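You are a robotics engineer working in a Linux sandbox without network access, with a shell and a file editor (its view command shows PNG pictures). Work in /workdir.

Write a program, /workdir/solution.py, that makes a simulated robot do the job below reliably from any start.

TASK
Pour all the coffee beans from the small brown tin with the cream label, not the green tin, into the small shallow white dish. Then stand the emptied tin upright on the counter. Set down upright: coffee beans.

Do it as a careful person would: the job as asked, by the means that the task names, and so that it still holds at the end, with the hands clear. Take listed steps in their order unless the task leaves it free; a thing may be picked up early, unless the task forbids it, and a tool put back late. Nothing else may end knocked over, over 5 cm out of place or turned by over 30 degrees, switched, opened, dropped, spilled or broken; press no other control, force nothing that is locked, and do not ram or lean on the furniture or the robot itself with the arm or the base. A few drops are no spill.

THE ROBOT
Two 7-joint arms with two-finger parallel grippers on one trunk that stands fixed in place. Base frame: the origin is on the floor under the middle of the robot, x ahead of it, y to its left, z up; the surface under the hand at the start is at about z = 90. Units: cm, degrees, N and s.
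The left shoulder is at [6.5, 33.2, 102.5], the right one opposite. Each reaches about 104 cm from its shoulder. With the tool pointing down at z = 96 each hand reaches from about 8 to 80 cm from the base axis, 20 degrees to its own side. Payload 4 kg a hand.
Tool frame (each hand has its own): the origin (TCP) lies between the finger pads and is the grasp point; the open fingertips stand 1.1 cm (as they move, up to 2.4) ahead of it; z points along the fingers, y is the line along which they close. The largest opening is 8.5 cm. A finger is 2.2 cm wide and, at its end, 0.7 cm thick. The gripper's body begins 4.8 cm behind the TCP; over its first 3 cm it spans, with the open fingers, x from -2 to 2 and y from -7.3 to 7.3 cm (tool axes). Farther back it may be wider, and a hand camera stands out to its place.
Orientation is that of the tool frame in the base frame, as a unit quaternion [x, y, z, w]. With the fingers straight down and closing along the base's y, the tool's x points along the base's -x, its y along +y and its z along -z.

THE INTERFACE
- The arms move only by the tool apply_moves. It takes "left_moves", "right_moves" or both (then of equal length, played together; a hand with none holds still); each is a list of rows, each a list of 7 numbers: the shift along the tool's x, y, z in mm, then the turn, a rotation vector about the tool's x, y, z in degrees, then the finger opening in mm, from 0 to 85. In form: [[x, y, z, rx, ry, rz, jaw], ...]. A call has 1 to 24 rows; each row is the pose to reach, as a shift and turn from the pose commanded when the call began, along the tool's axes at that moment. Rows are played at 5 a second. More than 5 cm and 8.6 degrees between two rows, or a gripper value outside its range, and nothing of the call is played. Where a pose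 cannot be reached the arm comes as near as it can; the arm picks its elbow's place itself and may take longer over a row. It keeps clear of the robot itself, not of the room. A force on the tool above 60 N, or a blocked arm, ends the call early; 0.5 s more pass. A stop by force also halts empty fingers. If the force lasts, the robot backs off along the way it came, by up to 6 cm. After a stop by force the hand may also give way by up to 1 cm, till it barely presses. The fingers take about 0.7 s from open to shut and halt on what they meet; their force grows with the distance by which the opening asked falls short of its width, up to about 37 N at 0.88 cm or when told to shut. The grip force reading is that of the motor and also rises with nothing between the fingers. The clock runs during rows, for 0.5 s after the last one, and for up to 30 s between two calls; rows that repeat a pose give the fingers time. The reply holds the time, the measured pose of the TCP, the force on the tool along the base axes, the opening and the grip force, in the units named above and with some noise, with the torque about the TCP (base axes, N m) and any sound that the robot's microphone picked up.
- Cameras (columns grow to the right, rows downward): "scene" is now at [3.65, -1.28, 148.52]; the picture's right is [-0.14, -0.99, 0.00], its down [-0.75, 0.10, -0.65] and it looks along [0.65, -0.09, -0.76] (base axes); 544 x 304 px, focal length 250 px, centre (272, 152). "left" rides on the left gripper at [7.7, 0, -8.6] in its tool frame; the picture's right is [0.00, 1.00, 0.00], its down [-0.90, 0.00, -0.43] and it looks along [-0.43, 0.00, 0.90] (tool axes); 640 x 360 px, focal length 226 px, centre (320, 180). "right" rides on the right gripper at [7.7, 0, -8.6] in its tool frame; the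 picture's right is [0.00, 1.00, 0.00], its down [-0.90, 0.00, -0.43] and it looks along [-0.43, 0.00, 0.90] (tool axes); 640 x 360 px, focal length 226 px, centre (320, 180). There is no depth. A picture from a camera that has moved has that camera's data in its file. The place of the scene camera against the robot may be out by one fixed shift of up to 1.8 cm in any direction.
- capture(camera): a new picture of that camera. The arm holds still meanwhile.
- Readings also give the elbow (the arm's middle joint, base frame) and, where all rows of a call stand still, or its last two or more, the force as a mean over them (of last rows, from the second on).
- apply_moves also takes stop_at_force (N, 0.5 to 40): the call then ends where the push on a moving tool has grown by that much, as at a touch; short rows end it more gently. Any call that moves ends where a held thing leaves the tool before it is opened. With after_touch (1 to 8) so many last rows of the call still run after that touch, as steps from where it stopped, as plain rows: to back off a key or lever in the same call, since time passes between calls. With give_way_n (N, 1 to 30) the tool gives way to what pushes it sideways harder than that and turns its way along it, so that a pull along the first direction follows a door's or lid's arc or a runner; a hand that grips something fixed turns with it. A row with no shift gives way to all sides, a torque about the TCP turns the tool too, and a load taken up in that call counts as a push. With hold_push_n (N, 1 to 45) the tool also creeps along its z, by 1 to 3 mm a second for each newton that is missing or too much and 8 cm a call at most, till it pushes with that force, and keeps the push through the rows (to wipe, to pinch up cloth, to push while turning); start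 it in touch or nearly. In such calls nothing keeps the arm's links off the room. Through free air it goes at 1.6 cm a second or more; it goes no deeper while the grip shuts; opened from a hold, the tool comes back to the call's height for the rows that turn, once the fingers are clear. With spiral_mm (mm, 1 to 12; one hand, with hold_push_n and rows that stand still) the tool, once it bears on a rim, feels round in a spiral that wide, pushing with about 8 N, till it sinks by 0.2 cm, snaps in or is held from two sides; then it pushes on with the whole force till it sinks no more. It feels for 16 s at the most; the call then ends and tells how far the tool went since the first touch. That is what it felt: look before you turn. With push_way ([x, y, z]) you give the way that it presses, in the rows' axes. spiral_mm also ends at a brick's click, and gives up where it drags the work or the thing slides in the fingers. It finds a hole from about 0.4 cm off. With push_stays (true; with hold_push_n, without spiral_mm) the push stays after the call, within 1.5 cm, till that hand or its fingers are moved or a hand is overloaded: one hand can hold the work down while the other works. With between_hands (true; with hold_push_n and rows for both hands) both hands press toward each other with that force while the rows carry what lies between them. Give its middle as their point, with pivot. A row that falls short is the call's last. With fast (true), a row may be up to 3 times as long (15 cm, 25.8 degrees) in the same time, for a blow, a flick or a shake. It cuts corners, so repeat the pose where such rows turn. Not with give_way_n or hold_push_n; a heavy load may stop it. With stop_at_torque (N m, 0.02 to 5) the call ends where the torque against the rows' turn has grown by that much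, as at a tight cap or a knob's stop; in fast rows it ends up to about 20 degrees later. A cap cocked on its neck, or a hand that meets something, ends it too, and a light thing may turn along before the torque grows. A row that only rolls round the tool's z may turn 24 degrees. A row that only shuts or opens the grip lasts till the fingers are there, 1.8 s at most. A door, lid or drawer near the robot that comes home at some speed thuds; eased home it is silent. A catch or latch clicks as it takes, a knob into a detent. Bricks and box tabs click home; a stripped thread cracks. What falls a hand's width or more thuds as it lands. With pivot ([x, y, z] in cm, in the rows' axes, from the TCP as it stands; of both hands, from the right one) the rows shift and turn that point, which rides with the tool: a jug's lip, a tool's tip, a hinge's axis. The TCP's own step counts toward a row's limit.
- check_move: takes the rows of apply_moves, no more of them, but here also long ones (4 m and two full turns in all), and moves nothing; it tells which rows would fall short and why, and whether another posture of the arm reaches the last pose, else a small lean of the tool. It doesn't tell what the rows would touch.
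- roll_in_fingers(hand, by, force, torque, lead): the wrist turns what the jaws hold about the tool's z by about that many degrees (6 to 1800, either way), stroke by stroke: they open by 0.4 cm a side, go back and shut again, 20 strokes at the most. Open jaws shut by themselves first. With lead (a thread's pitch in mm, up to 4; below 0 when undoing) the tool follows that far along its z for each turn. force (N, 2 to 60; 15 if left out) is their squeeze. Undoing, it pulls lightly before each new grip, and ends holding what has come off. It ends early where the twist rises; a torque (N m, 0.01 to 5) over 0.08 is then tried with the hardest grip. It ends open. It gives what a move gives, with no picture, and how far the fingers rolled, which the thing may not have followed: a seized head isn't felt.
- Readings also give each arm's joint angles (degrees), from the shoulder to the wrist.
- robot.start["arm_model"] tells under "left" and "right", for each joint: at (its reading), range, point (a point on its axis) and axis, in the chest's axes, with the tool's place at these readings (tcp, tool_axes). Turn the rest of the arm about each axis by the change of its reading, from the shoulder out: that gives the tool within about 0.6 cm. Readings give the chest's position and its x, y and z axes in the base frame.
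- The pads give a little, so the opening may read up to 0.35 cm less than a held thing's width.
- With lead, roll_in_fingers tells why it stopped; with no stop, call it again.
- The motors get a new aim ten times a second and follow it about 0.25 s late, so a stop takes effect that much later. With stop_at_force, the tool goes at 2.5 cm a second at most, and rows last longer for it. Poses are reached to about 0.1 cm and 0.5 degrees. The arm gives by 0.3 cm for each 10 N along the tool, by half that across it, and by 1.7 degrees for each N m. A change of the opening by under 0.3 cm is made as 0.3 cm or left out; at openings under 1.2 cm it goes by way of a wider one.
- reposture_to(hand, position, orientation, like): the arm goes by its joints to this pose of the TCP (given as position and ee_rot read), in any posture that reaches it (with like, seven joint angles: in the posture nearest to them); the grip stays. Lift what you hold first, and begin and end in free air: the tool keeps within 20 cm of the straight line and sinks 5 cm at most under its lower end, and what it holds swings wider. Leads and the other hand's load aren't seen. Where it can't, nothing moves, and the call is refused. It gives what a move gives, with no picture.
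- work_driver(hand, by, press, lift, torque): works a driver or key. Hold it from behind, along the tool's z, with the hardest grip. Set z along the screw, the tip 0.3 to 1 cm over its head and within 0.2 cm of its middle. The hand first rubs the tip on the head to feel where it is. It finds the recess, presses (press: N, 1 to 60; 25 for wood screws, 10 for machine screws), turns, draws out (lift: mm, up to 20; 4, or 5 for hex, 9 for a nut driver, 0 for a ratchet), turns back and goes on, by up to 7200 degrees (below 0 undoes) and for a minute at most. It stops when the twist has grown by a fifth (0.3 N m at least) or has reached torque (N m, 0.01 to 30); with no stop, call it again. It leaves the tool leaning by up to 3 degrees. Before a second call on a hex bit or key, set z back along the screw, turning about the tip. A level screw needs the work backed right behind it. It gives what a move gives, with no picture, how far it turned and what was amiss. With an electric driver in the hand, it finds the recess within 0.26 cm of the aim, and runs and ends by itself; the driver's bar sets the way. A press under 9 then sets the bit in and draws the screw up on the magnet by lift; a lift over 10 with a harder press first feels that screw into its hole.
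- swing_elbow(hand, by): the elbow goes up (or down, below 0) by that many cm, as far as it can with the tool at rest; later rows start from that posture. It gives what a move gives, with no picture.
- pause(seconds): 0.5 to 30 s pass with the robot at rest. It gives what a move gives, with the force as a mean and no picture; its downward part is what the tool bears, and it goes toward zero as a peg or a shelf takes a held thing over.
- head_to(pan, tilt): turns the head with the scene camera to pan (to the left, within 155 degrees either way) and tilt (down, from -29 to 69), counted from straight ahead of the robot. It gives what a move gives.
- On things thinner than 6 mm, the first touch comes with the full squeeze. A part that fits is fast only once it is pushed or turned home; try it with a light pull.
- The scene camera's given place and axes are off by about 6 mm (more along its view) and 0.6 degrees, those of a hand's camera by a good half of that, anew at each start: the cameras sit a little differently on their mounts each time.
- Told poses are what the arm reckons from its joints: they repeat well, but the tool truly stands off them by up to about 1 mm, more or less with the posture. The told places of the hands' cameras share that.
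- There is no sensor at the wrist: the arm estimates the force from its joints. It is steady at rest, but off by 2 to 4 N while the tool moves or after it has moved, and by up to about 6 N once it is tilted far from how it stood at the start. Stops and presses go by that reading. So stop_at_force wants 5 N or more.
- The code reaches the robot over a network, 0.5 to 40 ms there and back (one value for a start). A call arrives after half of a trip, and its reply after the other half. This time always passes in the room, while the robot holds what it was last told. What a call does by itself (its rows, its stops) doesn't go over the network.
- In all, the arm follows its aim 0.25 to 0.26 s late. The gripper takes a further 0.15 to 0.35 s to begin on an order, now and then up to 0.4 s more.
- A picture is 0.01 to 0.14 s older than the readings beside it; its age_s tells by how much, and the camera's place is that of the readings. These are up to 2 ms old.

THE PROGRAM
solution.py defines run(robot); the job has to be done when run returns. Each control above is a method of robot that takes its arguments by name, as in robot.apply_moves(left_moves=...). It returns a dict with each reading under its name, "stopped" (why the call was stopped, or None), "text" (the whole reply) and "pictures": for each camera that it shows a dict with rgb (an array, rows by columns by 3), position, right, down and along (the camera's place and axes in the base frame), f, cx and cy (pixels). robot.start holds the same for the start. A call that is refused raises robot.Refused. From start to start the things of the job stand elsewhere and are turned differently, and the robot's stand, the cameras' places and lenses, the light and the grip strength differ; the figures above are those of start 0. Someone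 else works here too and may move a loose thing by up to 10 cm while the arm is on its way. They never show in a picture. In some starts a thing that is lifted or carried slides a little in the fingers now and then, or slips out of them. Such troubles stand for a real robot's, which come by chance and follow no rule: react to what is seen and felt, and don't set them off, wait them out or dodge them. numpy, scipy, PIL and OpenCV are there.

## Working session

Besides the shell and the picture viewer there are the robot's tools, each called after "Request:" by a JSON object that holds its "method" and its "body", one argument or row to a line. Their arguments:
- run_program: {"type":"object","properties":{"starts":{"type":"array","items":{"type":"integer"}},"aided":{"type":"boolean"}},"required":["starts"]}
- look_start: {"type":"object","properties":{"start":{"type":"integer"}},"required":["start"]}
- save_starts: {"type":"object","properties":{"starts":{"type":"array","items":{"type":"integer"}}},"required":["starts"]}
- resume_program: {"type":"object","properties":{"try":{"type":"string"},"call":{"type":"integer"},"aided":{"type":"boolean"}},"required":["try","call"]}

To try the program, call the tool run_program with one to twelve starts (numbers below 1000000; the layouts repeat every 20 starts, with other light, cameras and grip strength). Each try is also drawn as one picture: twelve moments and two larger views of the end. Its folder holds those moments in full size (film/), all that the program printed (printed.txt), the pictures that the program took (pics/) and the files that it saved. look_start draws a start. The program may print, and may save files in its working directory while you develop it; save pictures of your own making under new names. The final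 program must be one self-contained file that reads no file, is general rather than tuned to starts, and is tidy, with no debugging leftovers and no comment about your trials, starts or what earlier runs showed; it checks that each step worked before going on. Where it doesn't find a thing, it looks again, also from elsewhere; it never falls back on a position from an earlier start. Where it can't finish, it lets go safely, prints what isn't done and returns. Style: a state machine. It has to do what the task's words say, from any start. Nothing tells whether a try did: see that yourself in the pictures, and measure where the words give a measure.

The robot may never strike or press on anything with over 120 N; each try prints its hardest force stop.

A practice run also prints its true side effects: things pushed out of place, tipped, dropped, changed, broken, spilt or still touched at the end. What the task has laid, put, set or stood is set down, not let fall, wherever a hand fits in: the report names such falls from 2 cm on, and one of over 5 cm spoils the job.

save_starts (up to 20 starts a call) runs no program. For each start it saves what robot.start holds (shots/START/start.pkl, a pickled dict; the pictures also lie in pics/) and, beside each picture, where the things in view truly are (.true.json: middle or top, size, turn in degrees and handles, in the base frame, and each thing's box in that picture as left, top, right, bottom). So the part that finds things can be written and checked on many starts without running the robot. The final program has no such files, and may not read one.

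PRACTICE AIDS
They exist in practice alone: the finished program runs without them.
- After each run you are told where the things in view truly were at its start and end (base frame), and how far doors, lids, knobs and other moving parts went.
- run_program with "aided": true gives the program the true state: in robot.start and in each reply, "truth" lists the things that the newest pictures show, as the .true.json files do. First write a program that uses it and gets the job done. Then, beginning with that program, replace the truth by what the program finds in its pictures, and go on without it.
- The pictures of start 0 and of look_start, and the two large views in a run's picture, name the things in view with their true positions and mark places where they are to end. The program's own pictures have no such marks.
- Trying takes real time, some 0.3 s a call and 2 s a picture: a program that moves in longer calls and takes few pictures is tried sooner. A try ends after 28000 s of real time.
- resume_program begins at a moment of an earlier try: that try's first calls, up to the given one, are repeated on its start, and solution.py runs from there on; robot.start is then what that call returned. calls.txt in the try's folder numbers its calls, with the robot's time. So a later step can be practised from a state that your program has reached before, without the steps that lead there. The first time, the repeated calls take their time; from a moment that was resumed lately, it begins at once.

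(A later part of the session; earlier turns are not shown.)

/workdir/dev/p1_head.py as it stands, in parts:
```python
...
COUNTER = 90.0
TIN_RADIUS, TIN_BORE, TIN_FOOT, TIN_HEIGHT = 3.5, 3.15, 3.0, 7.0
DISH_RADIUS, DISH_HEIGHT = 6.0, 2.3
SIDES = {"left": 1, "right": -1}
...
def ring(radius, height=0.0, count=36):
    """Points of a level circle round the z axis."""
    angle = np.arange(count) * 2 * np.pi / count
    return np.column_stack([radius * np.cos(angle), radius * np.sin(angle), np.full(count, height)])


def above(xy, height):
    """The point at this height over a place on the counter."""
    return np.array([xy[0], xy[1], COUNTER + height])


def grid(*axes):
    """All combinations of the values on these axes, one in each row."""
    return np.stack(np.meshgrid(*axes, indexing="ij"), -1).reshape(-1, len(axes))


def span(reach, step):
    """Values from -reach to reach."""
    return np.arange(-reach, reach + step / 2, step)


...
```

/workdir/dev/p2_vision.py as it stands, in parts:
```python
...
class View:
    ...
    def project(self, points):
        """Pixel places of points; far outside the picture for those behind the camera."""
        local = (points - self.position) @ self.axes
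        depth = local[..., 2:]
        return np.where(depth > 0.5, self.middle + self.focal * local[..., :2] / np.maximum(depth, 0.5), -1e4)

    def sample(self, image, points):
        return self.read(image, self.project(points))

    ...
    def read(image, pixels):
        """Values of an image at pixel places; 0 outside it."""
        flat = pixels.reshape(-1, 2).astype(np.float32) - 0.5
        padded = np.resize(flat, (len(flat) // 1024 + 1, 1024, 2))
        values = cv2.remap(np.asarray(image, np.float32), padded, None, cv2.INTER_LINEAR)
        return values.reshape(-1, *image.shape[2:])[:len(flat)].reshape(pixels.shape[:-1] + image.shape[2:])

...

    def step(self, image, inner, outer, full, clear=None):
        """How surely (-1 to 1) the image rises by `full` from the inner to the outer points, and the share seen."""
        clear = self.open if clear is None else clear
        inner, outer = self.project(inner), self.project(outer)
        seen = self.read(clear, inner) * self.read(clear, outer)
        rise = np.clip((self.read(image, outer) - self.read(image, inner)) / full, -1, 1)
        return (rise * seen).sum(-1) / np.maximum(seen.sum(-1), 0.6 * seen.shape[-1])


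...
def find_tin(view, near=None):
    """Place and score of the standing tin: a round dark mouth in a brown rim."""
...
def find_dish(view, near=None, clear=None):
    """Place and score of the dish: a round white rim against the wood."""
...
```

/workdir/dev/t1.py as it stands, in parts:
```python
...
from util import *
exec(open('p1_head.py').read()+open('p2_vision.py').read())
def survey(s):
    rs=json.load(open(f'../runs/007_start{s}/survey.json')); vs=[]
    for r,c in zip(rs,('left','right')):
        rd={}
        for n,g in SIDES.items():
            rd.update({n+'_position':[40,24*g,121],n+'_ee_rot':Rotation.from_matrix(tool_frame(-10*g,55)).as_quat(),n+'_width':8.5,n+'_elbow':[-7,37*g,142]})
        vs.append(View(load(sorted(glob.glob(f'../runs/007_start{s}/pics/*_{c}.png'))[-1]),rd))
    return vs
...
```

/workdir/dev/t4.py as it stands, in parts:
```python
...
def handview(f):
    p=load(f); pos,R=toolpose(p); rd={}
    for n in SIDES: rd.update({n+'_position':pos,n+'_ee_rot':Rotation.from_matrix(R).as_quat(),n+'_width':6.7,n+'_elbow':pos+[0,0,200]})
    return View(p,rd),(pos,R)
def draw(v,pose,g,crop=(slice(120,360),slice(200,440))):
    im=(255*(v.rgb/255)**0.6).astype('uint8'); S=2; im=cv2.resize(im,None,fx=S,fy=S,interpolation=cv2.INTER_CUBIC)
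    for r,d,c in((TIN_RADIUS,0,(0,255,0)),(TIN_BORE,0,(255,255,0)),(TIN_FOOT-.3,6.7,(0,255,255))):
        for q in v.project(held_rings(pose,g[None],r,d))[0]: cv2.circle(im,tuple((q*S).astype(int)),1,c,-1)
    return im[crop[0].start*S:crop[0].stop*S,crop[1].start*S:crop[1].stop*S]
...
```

View /workdir/pics/a.png

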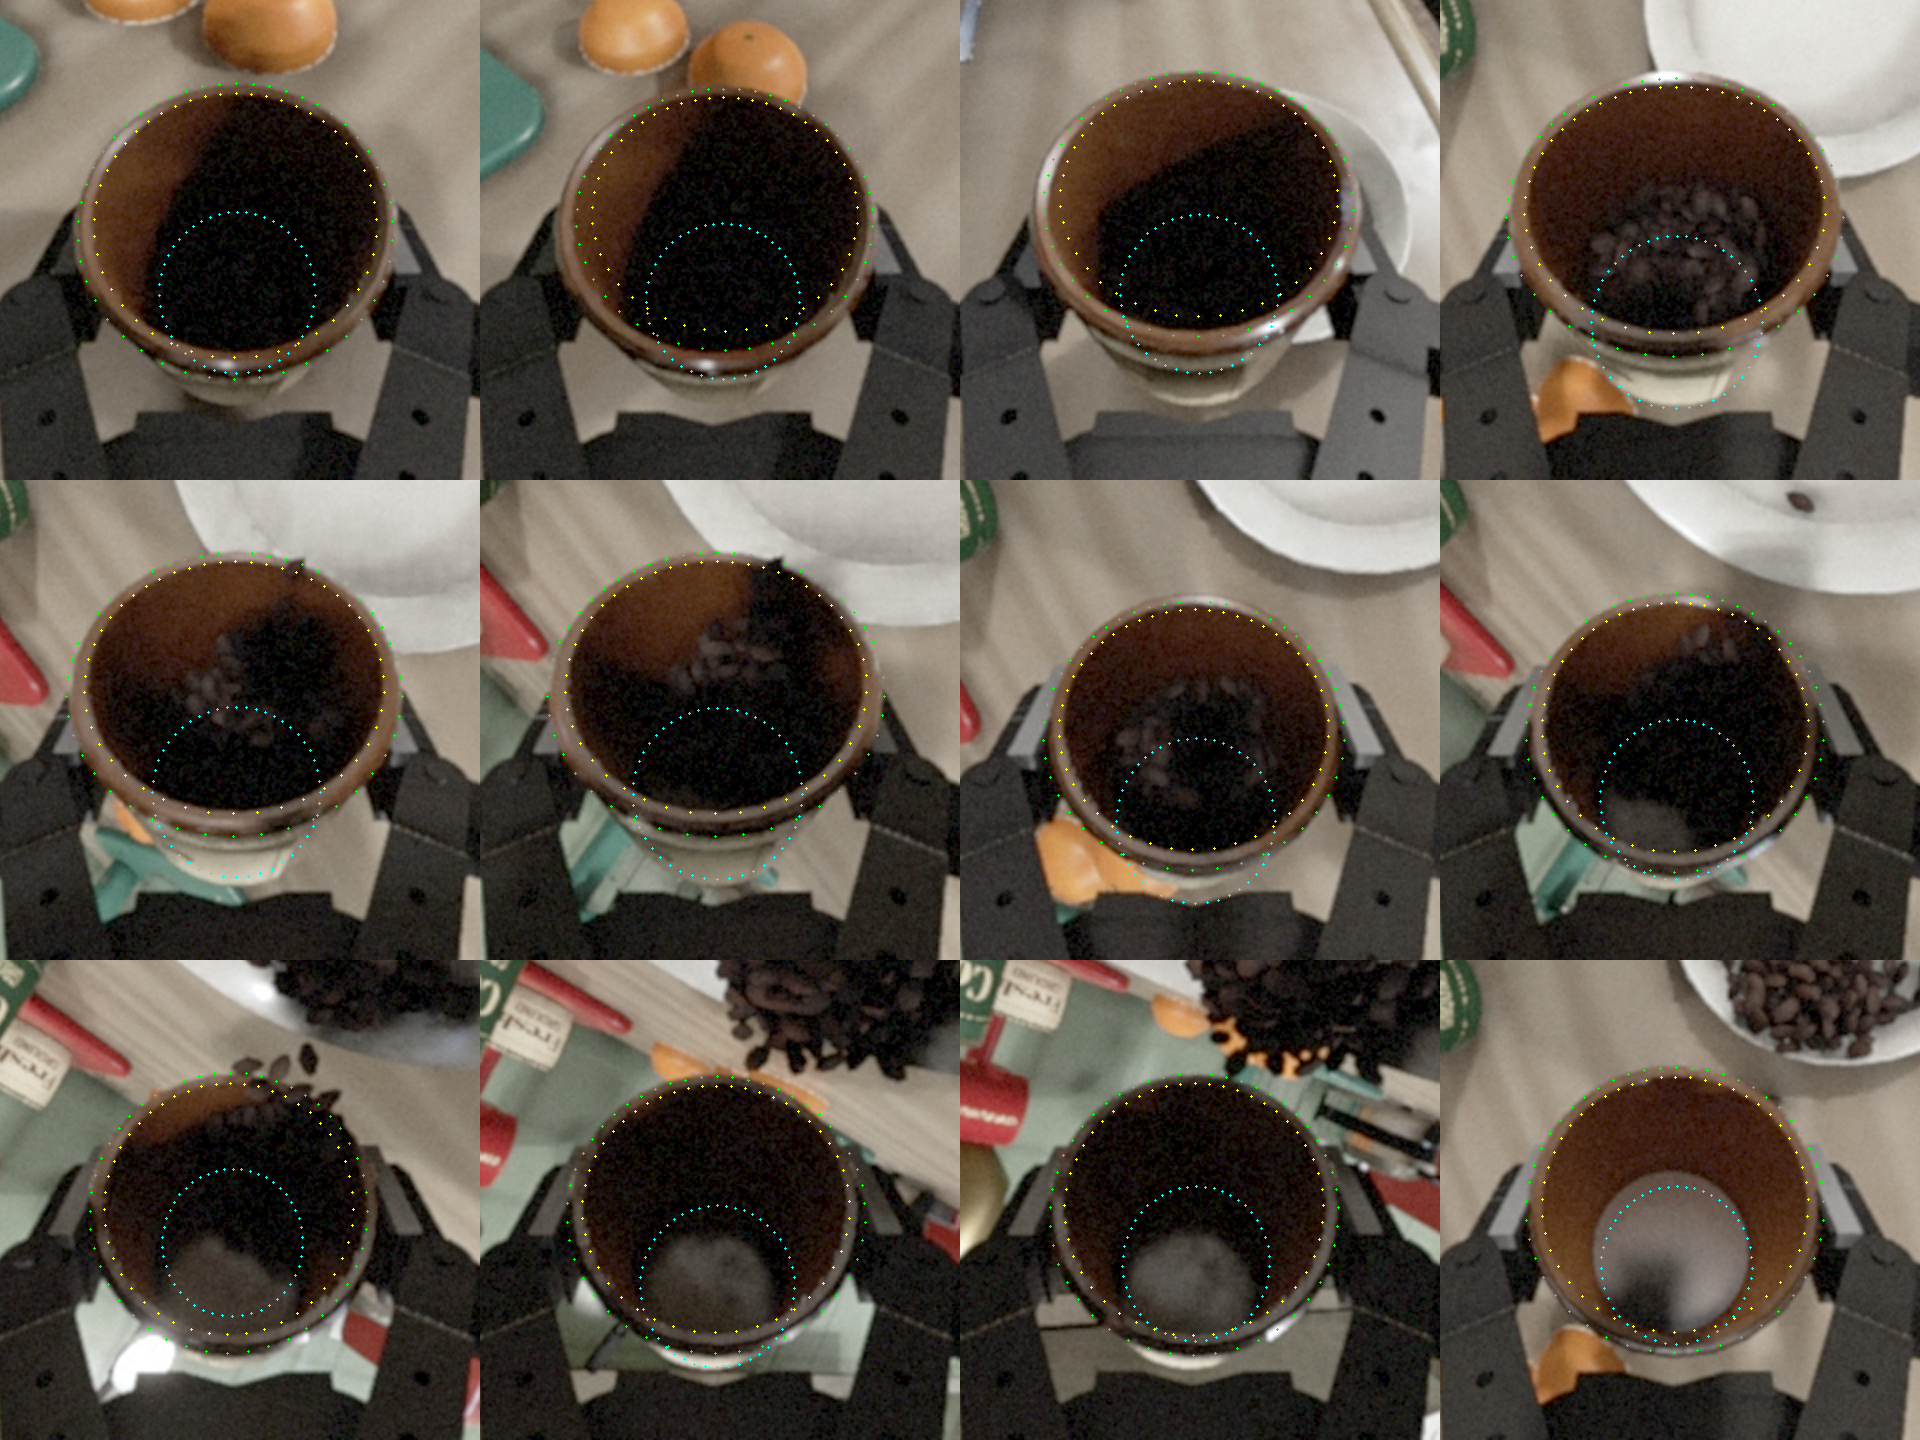

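```bash
cd /workdir/dev; cat > t5.py <<'E'
from t4 import *
from t2 import tr
def profile(v,c,h,rs,half=None):
    P=np.array([above(c,h)+ring(r,0,72) for r in rs]); return v.sample(v.rgb.mean(2),P)
rs=np.arange(2.6,3.9,0.05)
for f in('004','006'):
    v,pose=handview(f'../runs/002_start0/pics/{f}_left.png'); xy,sc=find_tin(v,np.array([60.4,32.8])); print(f,xy,sc,v.position)
    pr=profile(v,xy,7,rs); 
    for k in(0,18,36,54): print(k*5,np.median(np.roll(pr,-k+4,1)[:,:9],1).round().astype(int).tolist())
print(rs)
v,pose=handview(f'../runs/002_start0/pics/010_left.png'); xy,sc=find_dish(v,np.array([50,1.])); print(xy,sc)
rs=np.arange(5.2,6.4,0.05); print(rs); pr=profile(v,xy,2.3,rs)
for k in(0,18,36,54): print(k*5,np.median(np.roll(pr,-k+4,1)[:,:9],1).round().astype(int).tolist())
rs=np.arange(2.5,4.2,0.1); print(rs)
for s in(6,1,4,5):
    v=survey(s)[0]; xy,_=find_tin(v); pr=profile(v,xy,7,rs); print(s,np.median(pr[:,list(range(0,18))+list(range(54,72))],1).round().astype(int).tolist())
E
python3 t5.py
```

```text
004 [60.87 32.42] 0.9822048544883728 [ 56.74  32.81 116.11]
0 [21, 22, 23, 24, 25, 26, 28, 28, 29, 31, 37, 45, 55, 61, 64, 65, 66, 71, 79, 91, 100, 106, 106, 105, 105, 103]
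90 [9, 10, 12, 12, 12, 12, 12, 17, 22, 31, 42, 50, 54, 55, 55, 54, 56, 63, 70, 74, 76, 76, 76, 78, 79, 79]
180 [2, 1, 1, 0, 1, 3, 7, 14, 24, 35, 48, 58, 64, 65, 68, 77, 85, 89, 91, 92, 94, 94, 94, 96, 98, 100]
270 [11, 11, 11, 12, 13, 14, 15, 18, 23, 31, 38, 44, 48, 52, 55, 59, 67, 74, 79, 80, 81, 81, 81, 81, 82, 83]
006 [60.93 32.49] 0.9864095449447632 [ 59.76  32.8  109.06]
0 [24, 25, 26, 28, 29, 29, 29, 30, 34, 49, 62, 73, 68, 59, 54, 65, 88, 104, 109, 108, 108, 107, 106, 103, 102, 101]
90 [14, 16, 16, 16, 16, 19, 21, 24, 38, 49, 58, 60, 58, 57, 65, 83, 96, 102, 108, 111, 114, 117, 117, 119, 122, 123]
180 [2, 2, 3, 4, 4, 4, 4, 9, 25, 33, 36, 52, 69, 71, 84, 111, 121, 123, 123, 125, 123, 125, 125, 125, 125, 125]
270 [15, 15, 16, 17, 19, 21, 21, 23, 30, 48, 54, 55, 56, 58, 63, 78, 93, 100, 102, 105, 105, 103, 102, 102, 104, 106]
[2.6  2.65 2.7  2.75 2.8  2.85 2.9  2.95 3.   3.05 3.1  3.15 3.2  3.25 3.3  3.35 3.4  3.45 3.5  3.55 3.6  3.65 3.7  3.75 3.8  3.85]
[50.45  1.11] 1.0
[5.2  5.25 5.3  5.35 5.4  5.45 5.5  5.55 5.6  5.65 5.7  5.75 5.8  5.85 5.9  5.95 6.   6.05 6.1  6.15 6.2  6.25 6.3  6.35 6.4 ]
0 [158, 159, 161, 162, 163, 163, 164, 163, 158, 150, 134, 119, 100, 80, 67, 60, 56, 55, 57, 58, 59, 59, 59, 59, 60]
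90 [97, 100, 103, 103, 102, 104, 111, 121, 131, 141, 150, 143, 127, 108, 88, 70, 59, 56, 57, 58, 59, 60, 60, 60, 61]
180 [86, 90, 92, 94, 96, 100, 110, 131, 158, 181, 188, 173, 143, 112, 93, 85, 84, 86, 89, 89, 90, 92, 95, 97, 99]
270 [166, 167, 168, 169, 171, 173, 174, 173, 167, 157, 139, 117, 91, 68, 51, 44, 44, 46, 45, 45, 46, 47, 48, 51, 52]
[2.5 2.6 2.7 2.8 2.9 3.  3.1 3.2 3.3 3.4 3.5 3.6 3.7 3.8 3.9 4.  4.1]
6 [6, 7, 7, 7, 6, 6, 8, 13, 25, 46, 59, 55, 49, 59, 65, 67, 63]
1 [14, 16, 17, 19, 18, 16, 22, 36, 56, 75, 74, 68, 67, 65, 67, 66, 67]
4 [18, 19, 18, 18, 17, 20, 35, 55, 61, 57, 69, 79, 80, 79, 79, 78, 79]
5 [16, 23, 33, 47, 57, 59, 60, 60, 61, 62, 64, 68, 69, 69, 69, 69, 70]
```

```bash
cd /workdir/dev; python3 - <<'E'
s=open('p1_head.py').read()
s=s.replace('''TIN_RADIUS, TIN_BORE, TIN_FOOT, TIN_HEIGHT = 3.5, 3.15, 3.0, 7.0
DISH_RADIUS, DISH_HEIGHT = 6.0, 2.3''','''TIN_RADIUS, TIN_FOOT, TIN_HEIGHT = 3.5, 3.0, 6.8    # the height is that of the middle of its rolled rim
TIN_ROLL = 0.2                                      # half the thickness of that rim
DISH_RADIUS, DISH_HEIGHT = 5.9, 2.3''')
open('p1_head.py','w').write(s)
s=open('p2_vision.py').read()
s=s[:s.index('    def step(self')]
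s+='''    def step(self, image, inner, outer, full, clear):
        """How surely (-1 to 1) the image rises by `full` from the inner to the outer points, where it is clear."""
        inner, outer = self.project(inner), self.project(outer)
        seen = self.read(clear, inner) * self.read(clear, outer)
        rise = np.clip((self.read(image, outer) - self.read(image, inner)) / full, -1, 1)
        return (rise * seen).sum(-1) / np.maximum(seen.sum(-1), 0.6 * seen.shape[-1])

    def rolled_rim(self, rings, width, full, clear):
        """How well rings lie on the tin's rim: brighter than its mouth, darker or browner than what is behind."""
        out = np.cross(self.position - rings, np.roll(rings, 1, -2) - np.roll(rings, -1, -2))
        out /= np.linalg.norm(out, axis=-1, keepdims=True)
        edges = ((self.light - 1.5 * self.red, TIN_ROLL), (self.light, -TIN_ROLL))
        return np.mean([self.step(image, rings + (at - width) * out, rings + (at + width) * out, full, clear)
                        for image, at in edges], 0)


def climb(score, start, steps):
    """Local search, by ever smaller steps, for the values with the best score."""
    best, moves = np.array(start, float), grid(*[[0, -1, 1]] * len(start)) @ steps
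    halved = 0
    for _ in range(40):
        move = np.argmax(score(best + moves))
        best = best + moves[move]
        if move == 0:
            moves, halved = moves / 2, halved + 1
        if halved == 4:
            break
    return best, float(score(best[None])[0])


def places(near):
    """Places on the counter at which to look for a thing: round a known one, else everywhere."""
    if near is None:
        return grid(np.arange(32, 86, 0.7), np.arange(-65, 75, 0.7))
    return near + grid(span(14, 0.5), span(14, 0.5))


def circles(xy, radius, height):
    return np.column_stack([xy, np.full(len(xy), COUNTER)])[:, None] + ring(radius, height)


def find_tin(view, near=None):
    """Place and score of the standing tin: a round dark mouth in a brown rim."""
    dark = (view.light < -1.0) & (view.red > -0.22)
    brown = (view.red > 0.12) & (view.light < -0.4) & (view.blue > -0.55)
    green = view.red < -0.25
    spots = places(near)

    def share(mask, *radii):
        return np.mean([view.sample(mask, circles(spots, r, TIN_HEIGHT)).mean(1) for r in radii], 0)

    def rim(xy):
        return view.rolled_rim(circles(xy, TIN_RADIUS - TIN_ROLL, TIN_HEIGHT), 0.2, 1.5, view.open)

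    rise = view.step(view.light, circles(spots, 2.4, TIN_HEIGHT), circles(spots, 4.1, TIN_HEIGHT), 0.9, view.open)
    scores = rise * share(dark, 0.8, 2.0) * np.minimum(share(brown, 2.6, 3.2) / 0.3, 1) - share(green, 2.6)
    return climb(rim, spots[np.argmax(scores)], 0.3 * np.eye(2))[0], float(scores.max())


def find_dish(view, near=None):
    """Place and score of the dish: a round white rim against the wood."""
    wood = 2.5 * (view.red - view.blue) - view.light
    white = (abs(view.red + 0.11) < 0.07) & (abs(view.blue - 0.14) < 0.1) & (view.light > -0.7)

    def rim(xy, width, full):
        return view.step(wood, circles(xy, DISH_RADIUS - width, DISH_HEIGHT),
                         circles(xy, DISH_RADIUS + width, DISH_HEIGHT), full, view.open)

    spots = places(near)
    wall = view.sample(white, circles(spots, DISH_RADIUS - 0.8, DISH_HEIGHT)).mean(1)
    scores = rim(spots, 0.7, 0.5) * np.minimum(wall / 0.5, 1)
    place, sharp = climb(lambda xy: rim(xy, 0.3, 0.8), spots[np.argmax(scores)], 0.3 * np.eye(2))
    return place, min(float(scores.max()), sharp + 0.3)


def held_rings(pose, grips, radius, depth=0.0):
    """A circle round the axis of the held tin, `depth` below its rim, for each grip.

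    A grip is the middle of the rim in the tool frame, and the tool's dip at which the tin is upright.
    """
    cos, sin = np.cos(np.radians(grips[:, 3:])), np.sin(np.radians(grips[:, 3:]))
    ahead, right, up = ring(radius, -depth, 60).T
    local = grips[:, None, :3] + np.stack([ahead * sin + up * cos, 0 * cos - right, ahead * cos - up * sin], -1)
    return pose[0] + local @ pose[1].T


def find_grip(view, pose, last):
    """The grip on the held tin, and its score."""
    whole = np.ones_like(view.open)
    ray = last[:3] - (view.position - pose[0]) @ pose[1]
    ray /= np.linalg.norm(ray)
    ways = np.array([[*ray, 0], [ray[2], 0, -ray[0], 0], [0, 1, 0, 0], [0, 0, 0, 1]])

    def rim(grips, width=0.1, full=1.0):
        return view.rolled_rim(held_rings(pose, grips, TIN_RADIUS - TIN_ROLL), width, full, whole)

    tries = last + grid(span(2.8, 0.35), span(2.4, 0.2), span(0.4, 0.2), span(20, 10)) @ ways
    starts = np.vstack([last, tries[np.argsort(rim(tries, 0.17, 0.6))[-3:]]])
    steps = np.diag([0.3, 0.1, 0.1, 4]) @ ways
    return max((climb(rim, grip, steps) for grip in starts), key=lambda found: found[1])


'''
open('p2_vision.py','w').write(s)
s=open('t4.py').read()
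s=s.replace("((TIN_RADIUS,0,(0,255,0)),(TIN_BORE,0,(255,255,0)),(TIN_FOOT-.3,6.7,(0,255,255)))","((TIN_RADIUS-TIN_ROLL,0,(0,255,0)),(TIN_FOOT-.3,6.5,(0,255,255)))").replace('2.5*np','2.3*np')
open('t4.py','w').write(s)
E
python3 t4.py
```

```text
[ 2.08  0.   -0.97 25.  ]
s/003_start0/pics/011_left.png [ 1.61 -0.11 -0.3  28.5 ] 0.64 0.28
s/003_start0/pics/013_left.png [ 1.45 -0.19 -0.14 33.  ] 0.6 0.23
s/003_start0/pics/016_left.png [ 1.97  0.05  0.4  21.5 ] 0.58 0.23
s/003_start0/pics/018_left.png [ 2.21 -0.1  -0.4  23.5 ] 0.75 0.21
s/003_start0/pics/025_left.png [ 2.18 -0.11 -0.38 24.5 ] 0.75 0.22
s/003_start0/pics/044_left.png [ 2.19 -0.13 -0.37 23.5 ] 0.7 0.27
s/004_start0/pics/016_left.png [ 0.62 -0.12  0.05 27.  ] 0.78 0.22
s/004_start0/pics/023_left.png [ 0.64 -0.13  0.06 26.  ] 0.72 0.22
s/004_start0/pics/030_left.png [ 0.68 -0.09  0.03 22.5 ] 0.62 0.24
s/004_start0/pics/034_left.png [ 0.72 -0.11  0.01 24.  ] 0.74 0.23
s/004_start0/pics/037_left.png [ 0.69 -0.12  0.03 24.  ] 0.7 0.25
s/004_start0/pics/045_left.png [ 0.82 -0.11 -0.   28.  ] 0.56 0.26
```

```bash
cd /workdir; ls -la . dev runs; cat dev/p1_head.py
```

```text
.:
total 36
drwxr-xr-x  7 agent agent 4096 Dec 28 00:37 .
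drwxr-xr-x 22 root  root  4096 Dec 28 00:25 ..
drwxr-xr-x  2 agent agent 4096 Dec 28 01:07 dev
drwxr-xr-x  2 agent agent 4096 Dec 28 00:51 pics
drwxr-xr-x 19 agent agent 4096 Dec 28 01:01 runs
drwxr-xr-x 22 agent agent 4096 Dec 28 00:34 shots
-rw-r--r--  1 agent agent 3470 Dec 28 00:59 solution.py
drwxr-xr-x  3 agent agent 4096 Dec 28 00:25 start0
-rw-r--r--  1 agent agent  609 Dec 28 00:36 summ.py

dev:
total 72
drwxr-xr-x 2 agent agent 4096 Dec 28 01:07 .
drwxr-xr-x 7 agent agent 4096 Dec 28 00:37 ..
-rw-r--r-- 1 agent agent 3076 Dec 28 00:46 base.py
-rw-r--r-- 1 agent agent 1112 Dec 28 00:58 feat.py
-rw-r--r-- 1 agent agent  792 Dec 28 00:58 grid.py
-rw-r--r-- 1 agent agent 1175 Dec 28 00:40 kin.py
-rw-r--r-- 1 agent agent  568 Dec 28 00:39 mont.py
-rw-r--r-- 1 agent agent 3296 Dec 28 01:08 p1_head.py
-rw-r--r-- 1 agent agent 8476 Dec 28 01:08 p2_vision.py
-rw-r--r-- 1 agent agent 1723 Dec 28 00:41 search.py
-rw-r--r-- 1 agent agent 1326 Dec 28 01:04 t1.py
-rw-r--r-- 1 agent agent 1290 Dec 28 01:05 t2.py
-rw-r--r-- 1 agent agent  413 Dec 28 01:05 t3.py
-rw-r--r-- 1 agent agent 1273 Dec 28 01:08 t4.py
-rw-r--r-- 1 agent agent  960 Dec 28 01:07 t5.py
-rw-r--r-- 1 agent agent  651 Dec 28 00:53 util.py

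runs:
total 76
drwxr-xr-x 19 agent agent 4096 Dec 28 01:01 .
drwxr-xr-x  7 agent agent 4096 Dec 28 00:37 ..
drwxr-xr-x  4 agent agent 4096 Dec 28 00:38 002_start0
drwxr-xr-x  4 agent agent 4096 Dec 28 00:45 003_start0
drwxr-xr-x  4 agent agent 4096 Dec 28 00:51 004_start0
drwxr-xr-x  4 agent agent 4096 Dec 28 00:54 005_start0
drwxr-xr-x  4 agent agent 4096 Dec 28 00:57 006_start0
drwxr-xr-x  4 agent agent 4096 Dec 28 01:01 007_start0
drwxr-xr-x  4 agent agent 4096 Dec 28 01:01 007_start1
drwxr-xr-x  4 agent agent 4096 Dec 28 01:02 007_start10
drwxr-xr-x  4 agent agent 4096 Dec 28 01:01 007_start11
drwxr-xr-x  4 agent agent 4096 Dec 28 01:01 007_start2
drwxr-xr-x  4 agent agent 4096 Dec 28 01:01 007_start3
drwxr-xr-x  4 agent agent 4096 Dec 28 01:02 007_start4
drwxr-xr-x  4 agent agent 4096 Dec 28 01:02 007_start5
drwxr-xr-x  4 agent agent 4096 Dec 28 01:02 007_start6
drwxr-xr-x  4 agent agent 4096 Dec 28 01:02 007_start7
drwxr-xr-x  4 agent agent 4096 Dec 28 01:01 007_start8
drwxr-xr-x  4 agent agent 4096 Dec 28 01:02 007_start9
"""Pour the coffee beans from the brown tin into the white dish, then stand the tin on the counter.

The job is a state machine (class Job). Lengths are in cm and angles in degrees, in the base frame.
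A pose is a pair (position, rotation matrix); a path is the same with a leading axis of steps.
"""
import cv2
import numpy as np
from scipy import ndimage
from scipy.spatial.transform import Rotation

UP = np.array([0.0, 0.0, 1.0])
COUNTER = 90.0
TIN_RADIUS, TIN_FOOT, TIN_HEIGHT = 3.5, 3.0, 6.8    # the height is that of the middle of its rolled rim
TIN_ROLL = 0.2                                      # half the thickness of that rim
DISH_RADIUS, DISH_HEIGHT = 5.9, 2.3
SIDES = {"left": 1, "right": -1}


# ---------------------------------------------------------------- geometry

def turn(axis, degrees):
    """Rotation matrix about a unit axis; a stack of them for an array of angles."""
    return Rotation.from_rotvec(np.multiply.outer(degrees, np.asarray(axis, float)), degrees=True).as_matrix()


def level(heading):
    """Horizontal unit vector."""
    return np.array([np.cos(np.radians(heading)), np.sin(np.radians(heading)), 0.0])


def tool_frame(heading, dip):
    """Fingers along the heading and dipped below it, closing sideways, with the camera on top."""
    cos, sin = np.cos(np.radians(dip)), np.sin(np.radians(dip))
    x, z = level(heading) * sin + UP * cos, level(heading) * cos - UP * sin
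    return np.column_stack([x, np.cross(z, x), z])


def ring(radius, height=0.0, count=36):
    """Points of a level circle round the z axis."""
    angle = np.arange(count) * 2 * np.pi / count
    return np.column_stack([radius * np.cos(angle), radius * np.sin(angle), np.full(count, height)])


def above(xy, height):
    """The point at this height over a place on the counter."""
    return np.array([xy[0], xy[1], COUNTER + height])


def grid(*axes):
    """All combinations of the values on these axes, one in each row."""
    return np.stack(np.meshgrid(*axes, indexing="ij"), -1).reshape(-1, len(axes))


def span(reach, step):
    """Values from -reach to reach."""
    return np.arange(-reach, reach + step / 2, step)


def hand_balls(opening):
    """Balls (x, y, z, radius) in the tool frame that cover fingers, body, wrist and cameras."""
    half = opening / 2
    finger = [(0, half + 0.3, 0.4, 1.0), (0, half + 0.4, -1.2, 1.1), (0, half + 1.1, -3.3, 1.6),
              (0, 5.6, -5.8, 1.8), (0, 5.0, -8.2, 1.8), (0, 3.2, -5.2, 1.9), (5.2, 3.0, -15.2, 2.1)]
    middle = [(0, 0, z, 3.9) for z in (-8.6, -13, -18, -23)]
    middle += [(0, 0, -27.5, 4.8), (0, 0, -31, 5.4), (7.8, 0, -9.8, 2.0)]
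    return np.array(finger + [(x, -y, z, r) for x, y, z, r in finger] + middle)


def tool_pose(reply, side):
    return (np.array(reply[side + "_position"], float),
            Rotation.from_quat(reply[side + "_ee_rot"]).as_matrix())


def robot_balls(reply, side):
    """Balls (x, y, z, radius) in the base frame that cover a hand and its forearm."""
    position, rotation = tool_pose(reply, side)
    balls = hand_balls(reply[side + "_width"])
    balls[:, :3] = position + balls[:, :3] @ rotation.T
    forearm = np.linspace(position - 31 * rotation[:, 2], reply[side + "_elbow"], 8)
    return np.vstack([balls, np.column_stack([forearm, np.full(8, 5.5)])])
```

```bash
cd /workdir; cat dev/p2_vision.py
```

```text
# ---------------------------------------------------------------- seeing

class View:
    """A picture with its camera. Colours are log ratios to the colour of the counter."""

    def __init__(self, picture, readings):
        self.position = np.array(picture["position"], float)
        self.axes = np.column_stack([picture["right"], picture["down"], picture["along"]])
        self.focal, self.middle = picture["f"], np.array([picture["cx"], picture["cy"]])
        self.rgb = np.asarray(picture["rgb"], np.float32)[..., :3]
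        self.open = self._unhidden(readings)
        log = np.log(cv2.GaussianBlur(self.rgb, (0, 0), 1.0) + 6)
        colour = np.dstack([log.mean(2), log[..., 0] - log[..., 1], log[..., 2] - log[..., 1]])
        strip = grid(np.arange(42.0, 70), np.arange(-45.0, 60), [COUNTER])
        known = self.sample(colour, strip)[self.sample(self.open, strip) > 0.99]
        self.colour = colour - np.median(known if len(known) > 50 else colour.reshape(-1, 3), 0)
        self.light, self.red, self.blue = np.moveaxis(self.colour, 2, 0)

    def project(self, points):
        """Pixel places of points; far outside the picture for those behind the camera."""
        local = (points - self.position) @ self.axes
        depth = local[..., 2:]
        return np.where(depth > 0.5, self.middle + self.focal * local[..., :2] / np.maximum(depth, 0.5), -1e4)

    def sample(self, image, points):
        return self.read(image, self.project(points))

    @staticmethod
    def read(image, pixels):
        """Values of an image at pixel places; 0 outside it."""
        flat = pixels.reshape(-1, 2).astype(np.float32) - 0.5
        padded = np.resize(flat, (len(flat) // 1024 + 1, 1024, 2))
        values = cv2.remap(np.asarray(image, np.float32), padded, None, cv2.INTER_LINEAR)
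        return values.reshape(-1, *image.shape[2:])[:len(flat)].reshape(pixels.shape[:-1] + image.shape[2:])

    def _unhidden(self, readings):
        """1 where the robot's own hands and forearms don't cover the picture."""
        rows, columns = self.rgb.shape[:2]
        pixels = grid(np.arange(rows), np.arange(columns))[:, ::-1]
        rays = np.column_stack([(pixels - self.middle) / self.focal, np.ones(len(pixels))]) @ self.axes.T
        rays /= np.linalg.norm(rays, axis=1, keepdims=True)
        free = np.ones(len(rays), bool)
        for ball in np.vstack([robot_balls(readings, side) for side in SIDES]):
            offset, radius = ball[:3] - self.position, ball[3] + 0.3
            if np.linalg.norm(offset) > radius + 1:
                free &= rays @ offset < np.sqrt(offset @ offset - radius ** 2)
        return free.reshape(rows, columns).astype(np.float32)

    def bare(self):
        """Mask of the bare counter: smooth wood, and the shade and sheen that run on from it without an edge."""
        wood = (abs(self.red) < 0.06) & (abs(self.blue) < 0.08) & (self.light > -0.9)
        shade = (abs(self.red) < 0.13) & (abs(self.blue + 0.03) < 0.13) & (self.light > -1.5) & (self.light < -0.2)
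        sheen = (self.blue > 0) & (abs(self.red + 0.7 * self.blue) < 0.06) & (self.light > -0.5)
        fitting = (wood | shade | sheen) & (self.open > 0)
        slopes = sum(cv2.Sobel(self.colour, cv2.CV_32F, u, 1 - u, scale=1 / 8) ** 2 for u in (0, 1))
        smooth = np.sqrt(slopes @ np.array([1.0, 4.0, 4.0])) < np.where(shade, 0.065, 0.045)
        labels, count = ndimage.label(ndimage.binary_opening(fitting & smooth, iterations=2))
        wooden = np.bincount(labels[wood], minlength=count + 1)
        wooden[0] = 0
        return ndimage.binary_dilation(wooden[labels] > 1500, iterations=3, mask=fitting)

    def step(self, image, inner, outer, full, clear):
        """How surely (-1 to 1) the image rises by `full` from the inner to the outer points, where it is clear."""
        inner, outer = self.project(inner), self.project(outer)
        seen = self.read(clear, inner) * self.read(clear, outer)
        rise = np.clip((self.read(image, outer) - self.read(image, inner)) / full, -1, 1)
        return (rise * seen).sum(-1) / np.maximum(seen.sum(-1), 0.6 * seen.shape[-1])

    def rolled_rim(self, rings, width, full, clear):
        """How well rings lie on the tin's rim: brighter than its mouth, darker or browner than what is behind."""
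        out = np.cross(self.position - rings, np.roll(rings, 1, -2) - np.roll(rings, -1, -2))
        out /= np.linalg.norm(out, axis=-1, keepdims=True)
        edges = ((self.light - 1.5 * self.red, TIN_ROLL), (self.light, -TIN_ROLL))
        return np.mean([self.step(image, rings + (at - width) * out, rings + (at + width) * out, full, clear)
                        for image, at in edges], 0)


def climb(score, start, steps):
    """Local search, by ever smaller steps, for the values with the best score."""
    best, moves = np.array(start, float), grid(*[[0, -1, 1]] * len(start)) @ steps
    halved = 0
    for _ in range(40):
        move = np.argmax(score(best + moves))
        best = best + moves[move]
        if move == 0:
            moves, halved = moves / 2, halved + 1
        if halved == 4:
            break
    return best, float(score(best[None])[0])


def places(near):
    """Places on the counter at which to look for a thing: round a known one, else everywhere."""
    if near is None:
        return grid(np.arange(32, 86, 0.7), np.arange(-65, 75, 0.7))
    return near + grid(span(14, 0.5), span(14, 0.5))


def circles(xy, radius, height):
    return np.column_stack([xy, np.full(len(xy), COUNTER)])[:, None] + ring(radius, height)


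def find_tin(view, near=None):
    """Place and score of the standing tin: a round dark mouth in a brown rim."""
    dark = (view.light < -1.0) & (view.red > -0.22)
    brown = (view.red > 0.12) & (view.light < -0.4) & (view.blue > -0.55)
    green = view.red < -0.25
    spots = places(near)

    def share(mask, *radii):
        return np.mean([view.sample(mask, circles(spots, r, TIN_HEIGHT)).mean(1) for r in radii], 0)

    def rim(xy):
        return view.rolled_rim(circles(xy, TIN_RADIUS - TIN_ROLL, TIN_HEIGHT), 0.2, 1.5, view.open)

    rise = view.step(view.light, circles(spots, 2.4, TIN_HEIGHT), circles(spots, 4.1, TIN_HEIGHT), 0.9, view.open)
    scores = rise * share(dark, 0.8, 2.0) * np.minimum(share(brown, 2.6, 3.2) / 0.3, 1) - share(green, 2.6)
    return climb(rim, spots[np.argmax(scores)], 0.3 * np.eye(2))[0], float(scores.max())


def find_dish(view, near=None):
    """Place and score of the dish: a round white rim against the wood."""
    wood = 2.5 * (view.red - view.blue) - view.light
    white = (abs(view.red + 0.11) < 0.07) & (abs(view.blue - 0.14) < 0.1) & (view.light > -0.7)

    def rim(xy, width, full):
        return view.step(wood, circles(xy, DISH_RADIUS - width, DISH_HEIGHT),
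                         circles(xy, DISH_RADIUS + width, DISH_HEIGHT), full, view.open)

    spots = places(near)
    wall = view.sample(white, circles(spots, DISH_RADIUS - 0.8, DISH_HEIGHT)).mean(1)
    scores = rim(spots, 0.7, 0.5) * np.minimum(wall / 0.5, 1)
    place, sharp = climb(lambda xy: rim(xy, 0.3, 0.8), spots[np.argmax(scores)], 0.3 * np.eye(2))
    return place, min(float(scores.max()), sharp + 0.3)


def held_rings(pose, grips, radius, depth=0.0):
    """A circle round the axis of the held tin, `depth` below its rim, for each grip.

    A grip is the middle of the rim in the tool frame, and the tool's dip at which the tin is upright.
    """
    cos, sin = np.cos(np.radians(grips[:, 3:])), np.sin(np.radians(grips[:, 3:]))
    ahead, right, up = ring(radius, -depth, 60).T
    local = grips[:, None, :3] + np.stack([ahead * sin + up * cos, 0 * cos - right, ahead * cos - up * sin], -1)
    return pose[0] + local @ pose[1].T


def find_grip(view, pose, last):
    """The grip on the held tin, and its score."""
    whole = np.ones_like(view.open)
    ray = last[:3] - (view.position - pose[0]) @ pose[1]
    ray /= np.linalg.norm(ray)
    ways = np.array([[*ray, 0], [ray[2], 0, -ray[0], 0], [0, 1, 0, 0], [0, 0, 0, 1]])

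    def rim(grips, width=0.1, full=1.0):
        return view.rolled_rim(held_rings(pose, grips, TIN_RADIUS - TIN_ROLL), width, full, whole)

    tries = last + grid(span(2.8, 0.35), span(2.4, 0.2), span(0.4, 0.2), span(20, 10)) @ ways
    starts = np.vstack([last, tries[np.argsort(rim(tries, 0.17, 0.6))[-3:]]])
    steps = np.diag([0.3, 0.1, 0.1, 4]) @ ways
    return max((climb(rim, grip, steps) for grip in starts), key=lambda found: found[1])
```

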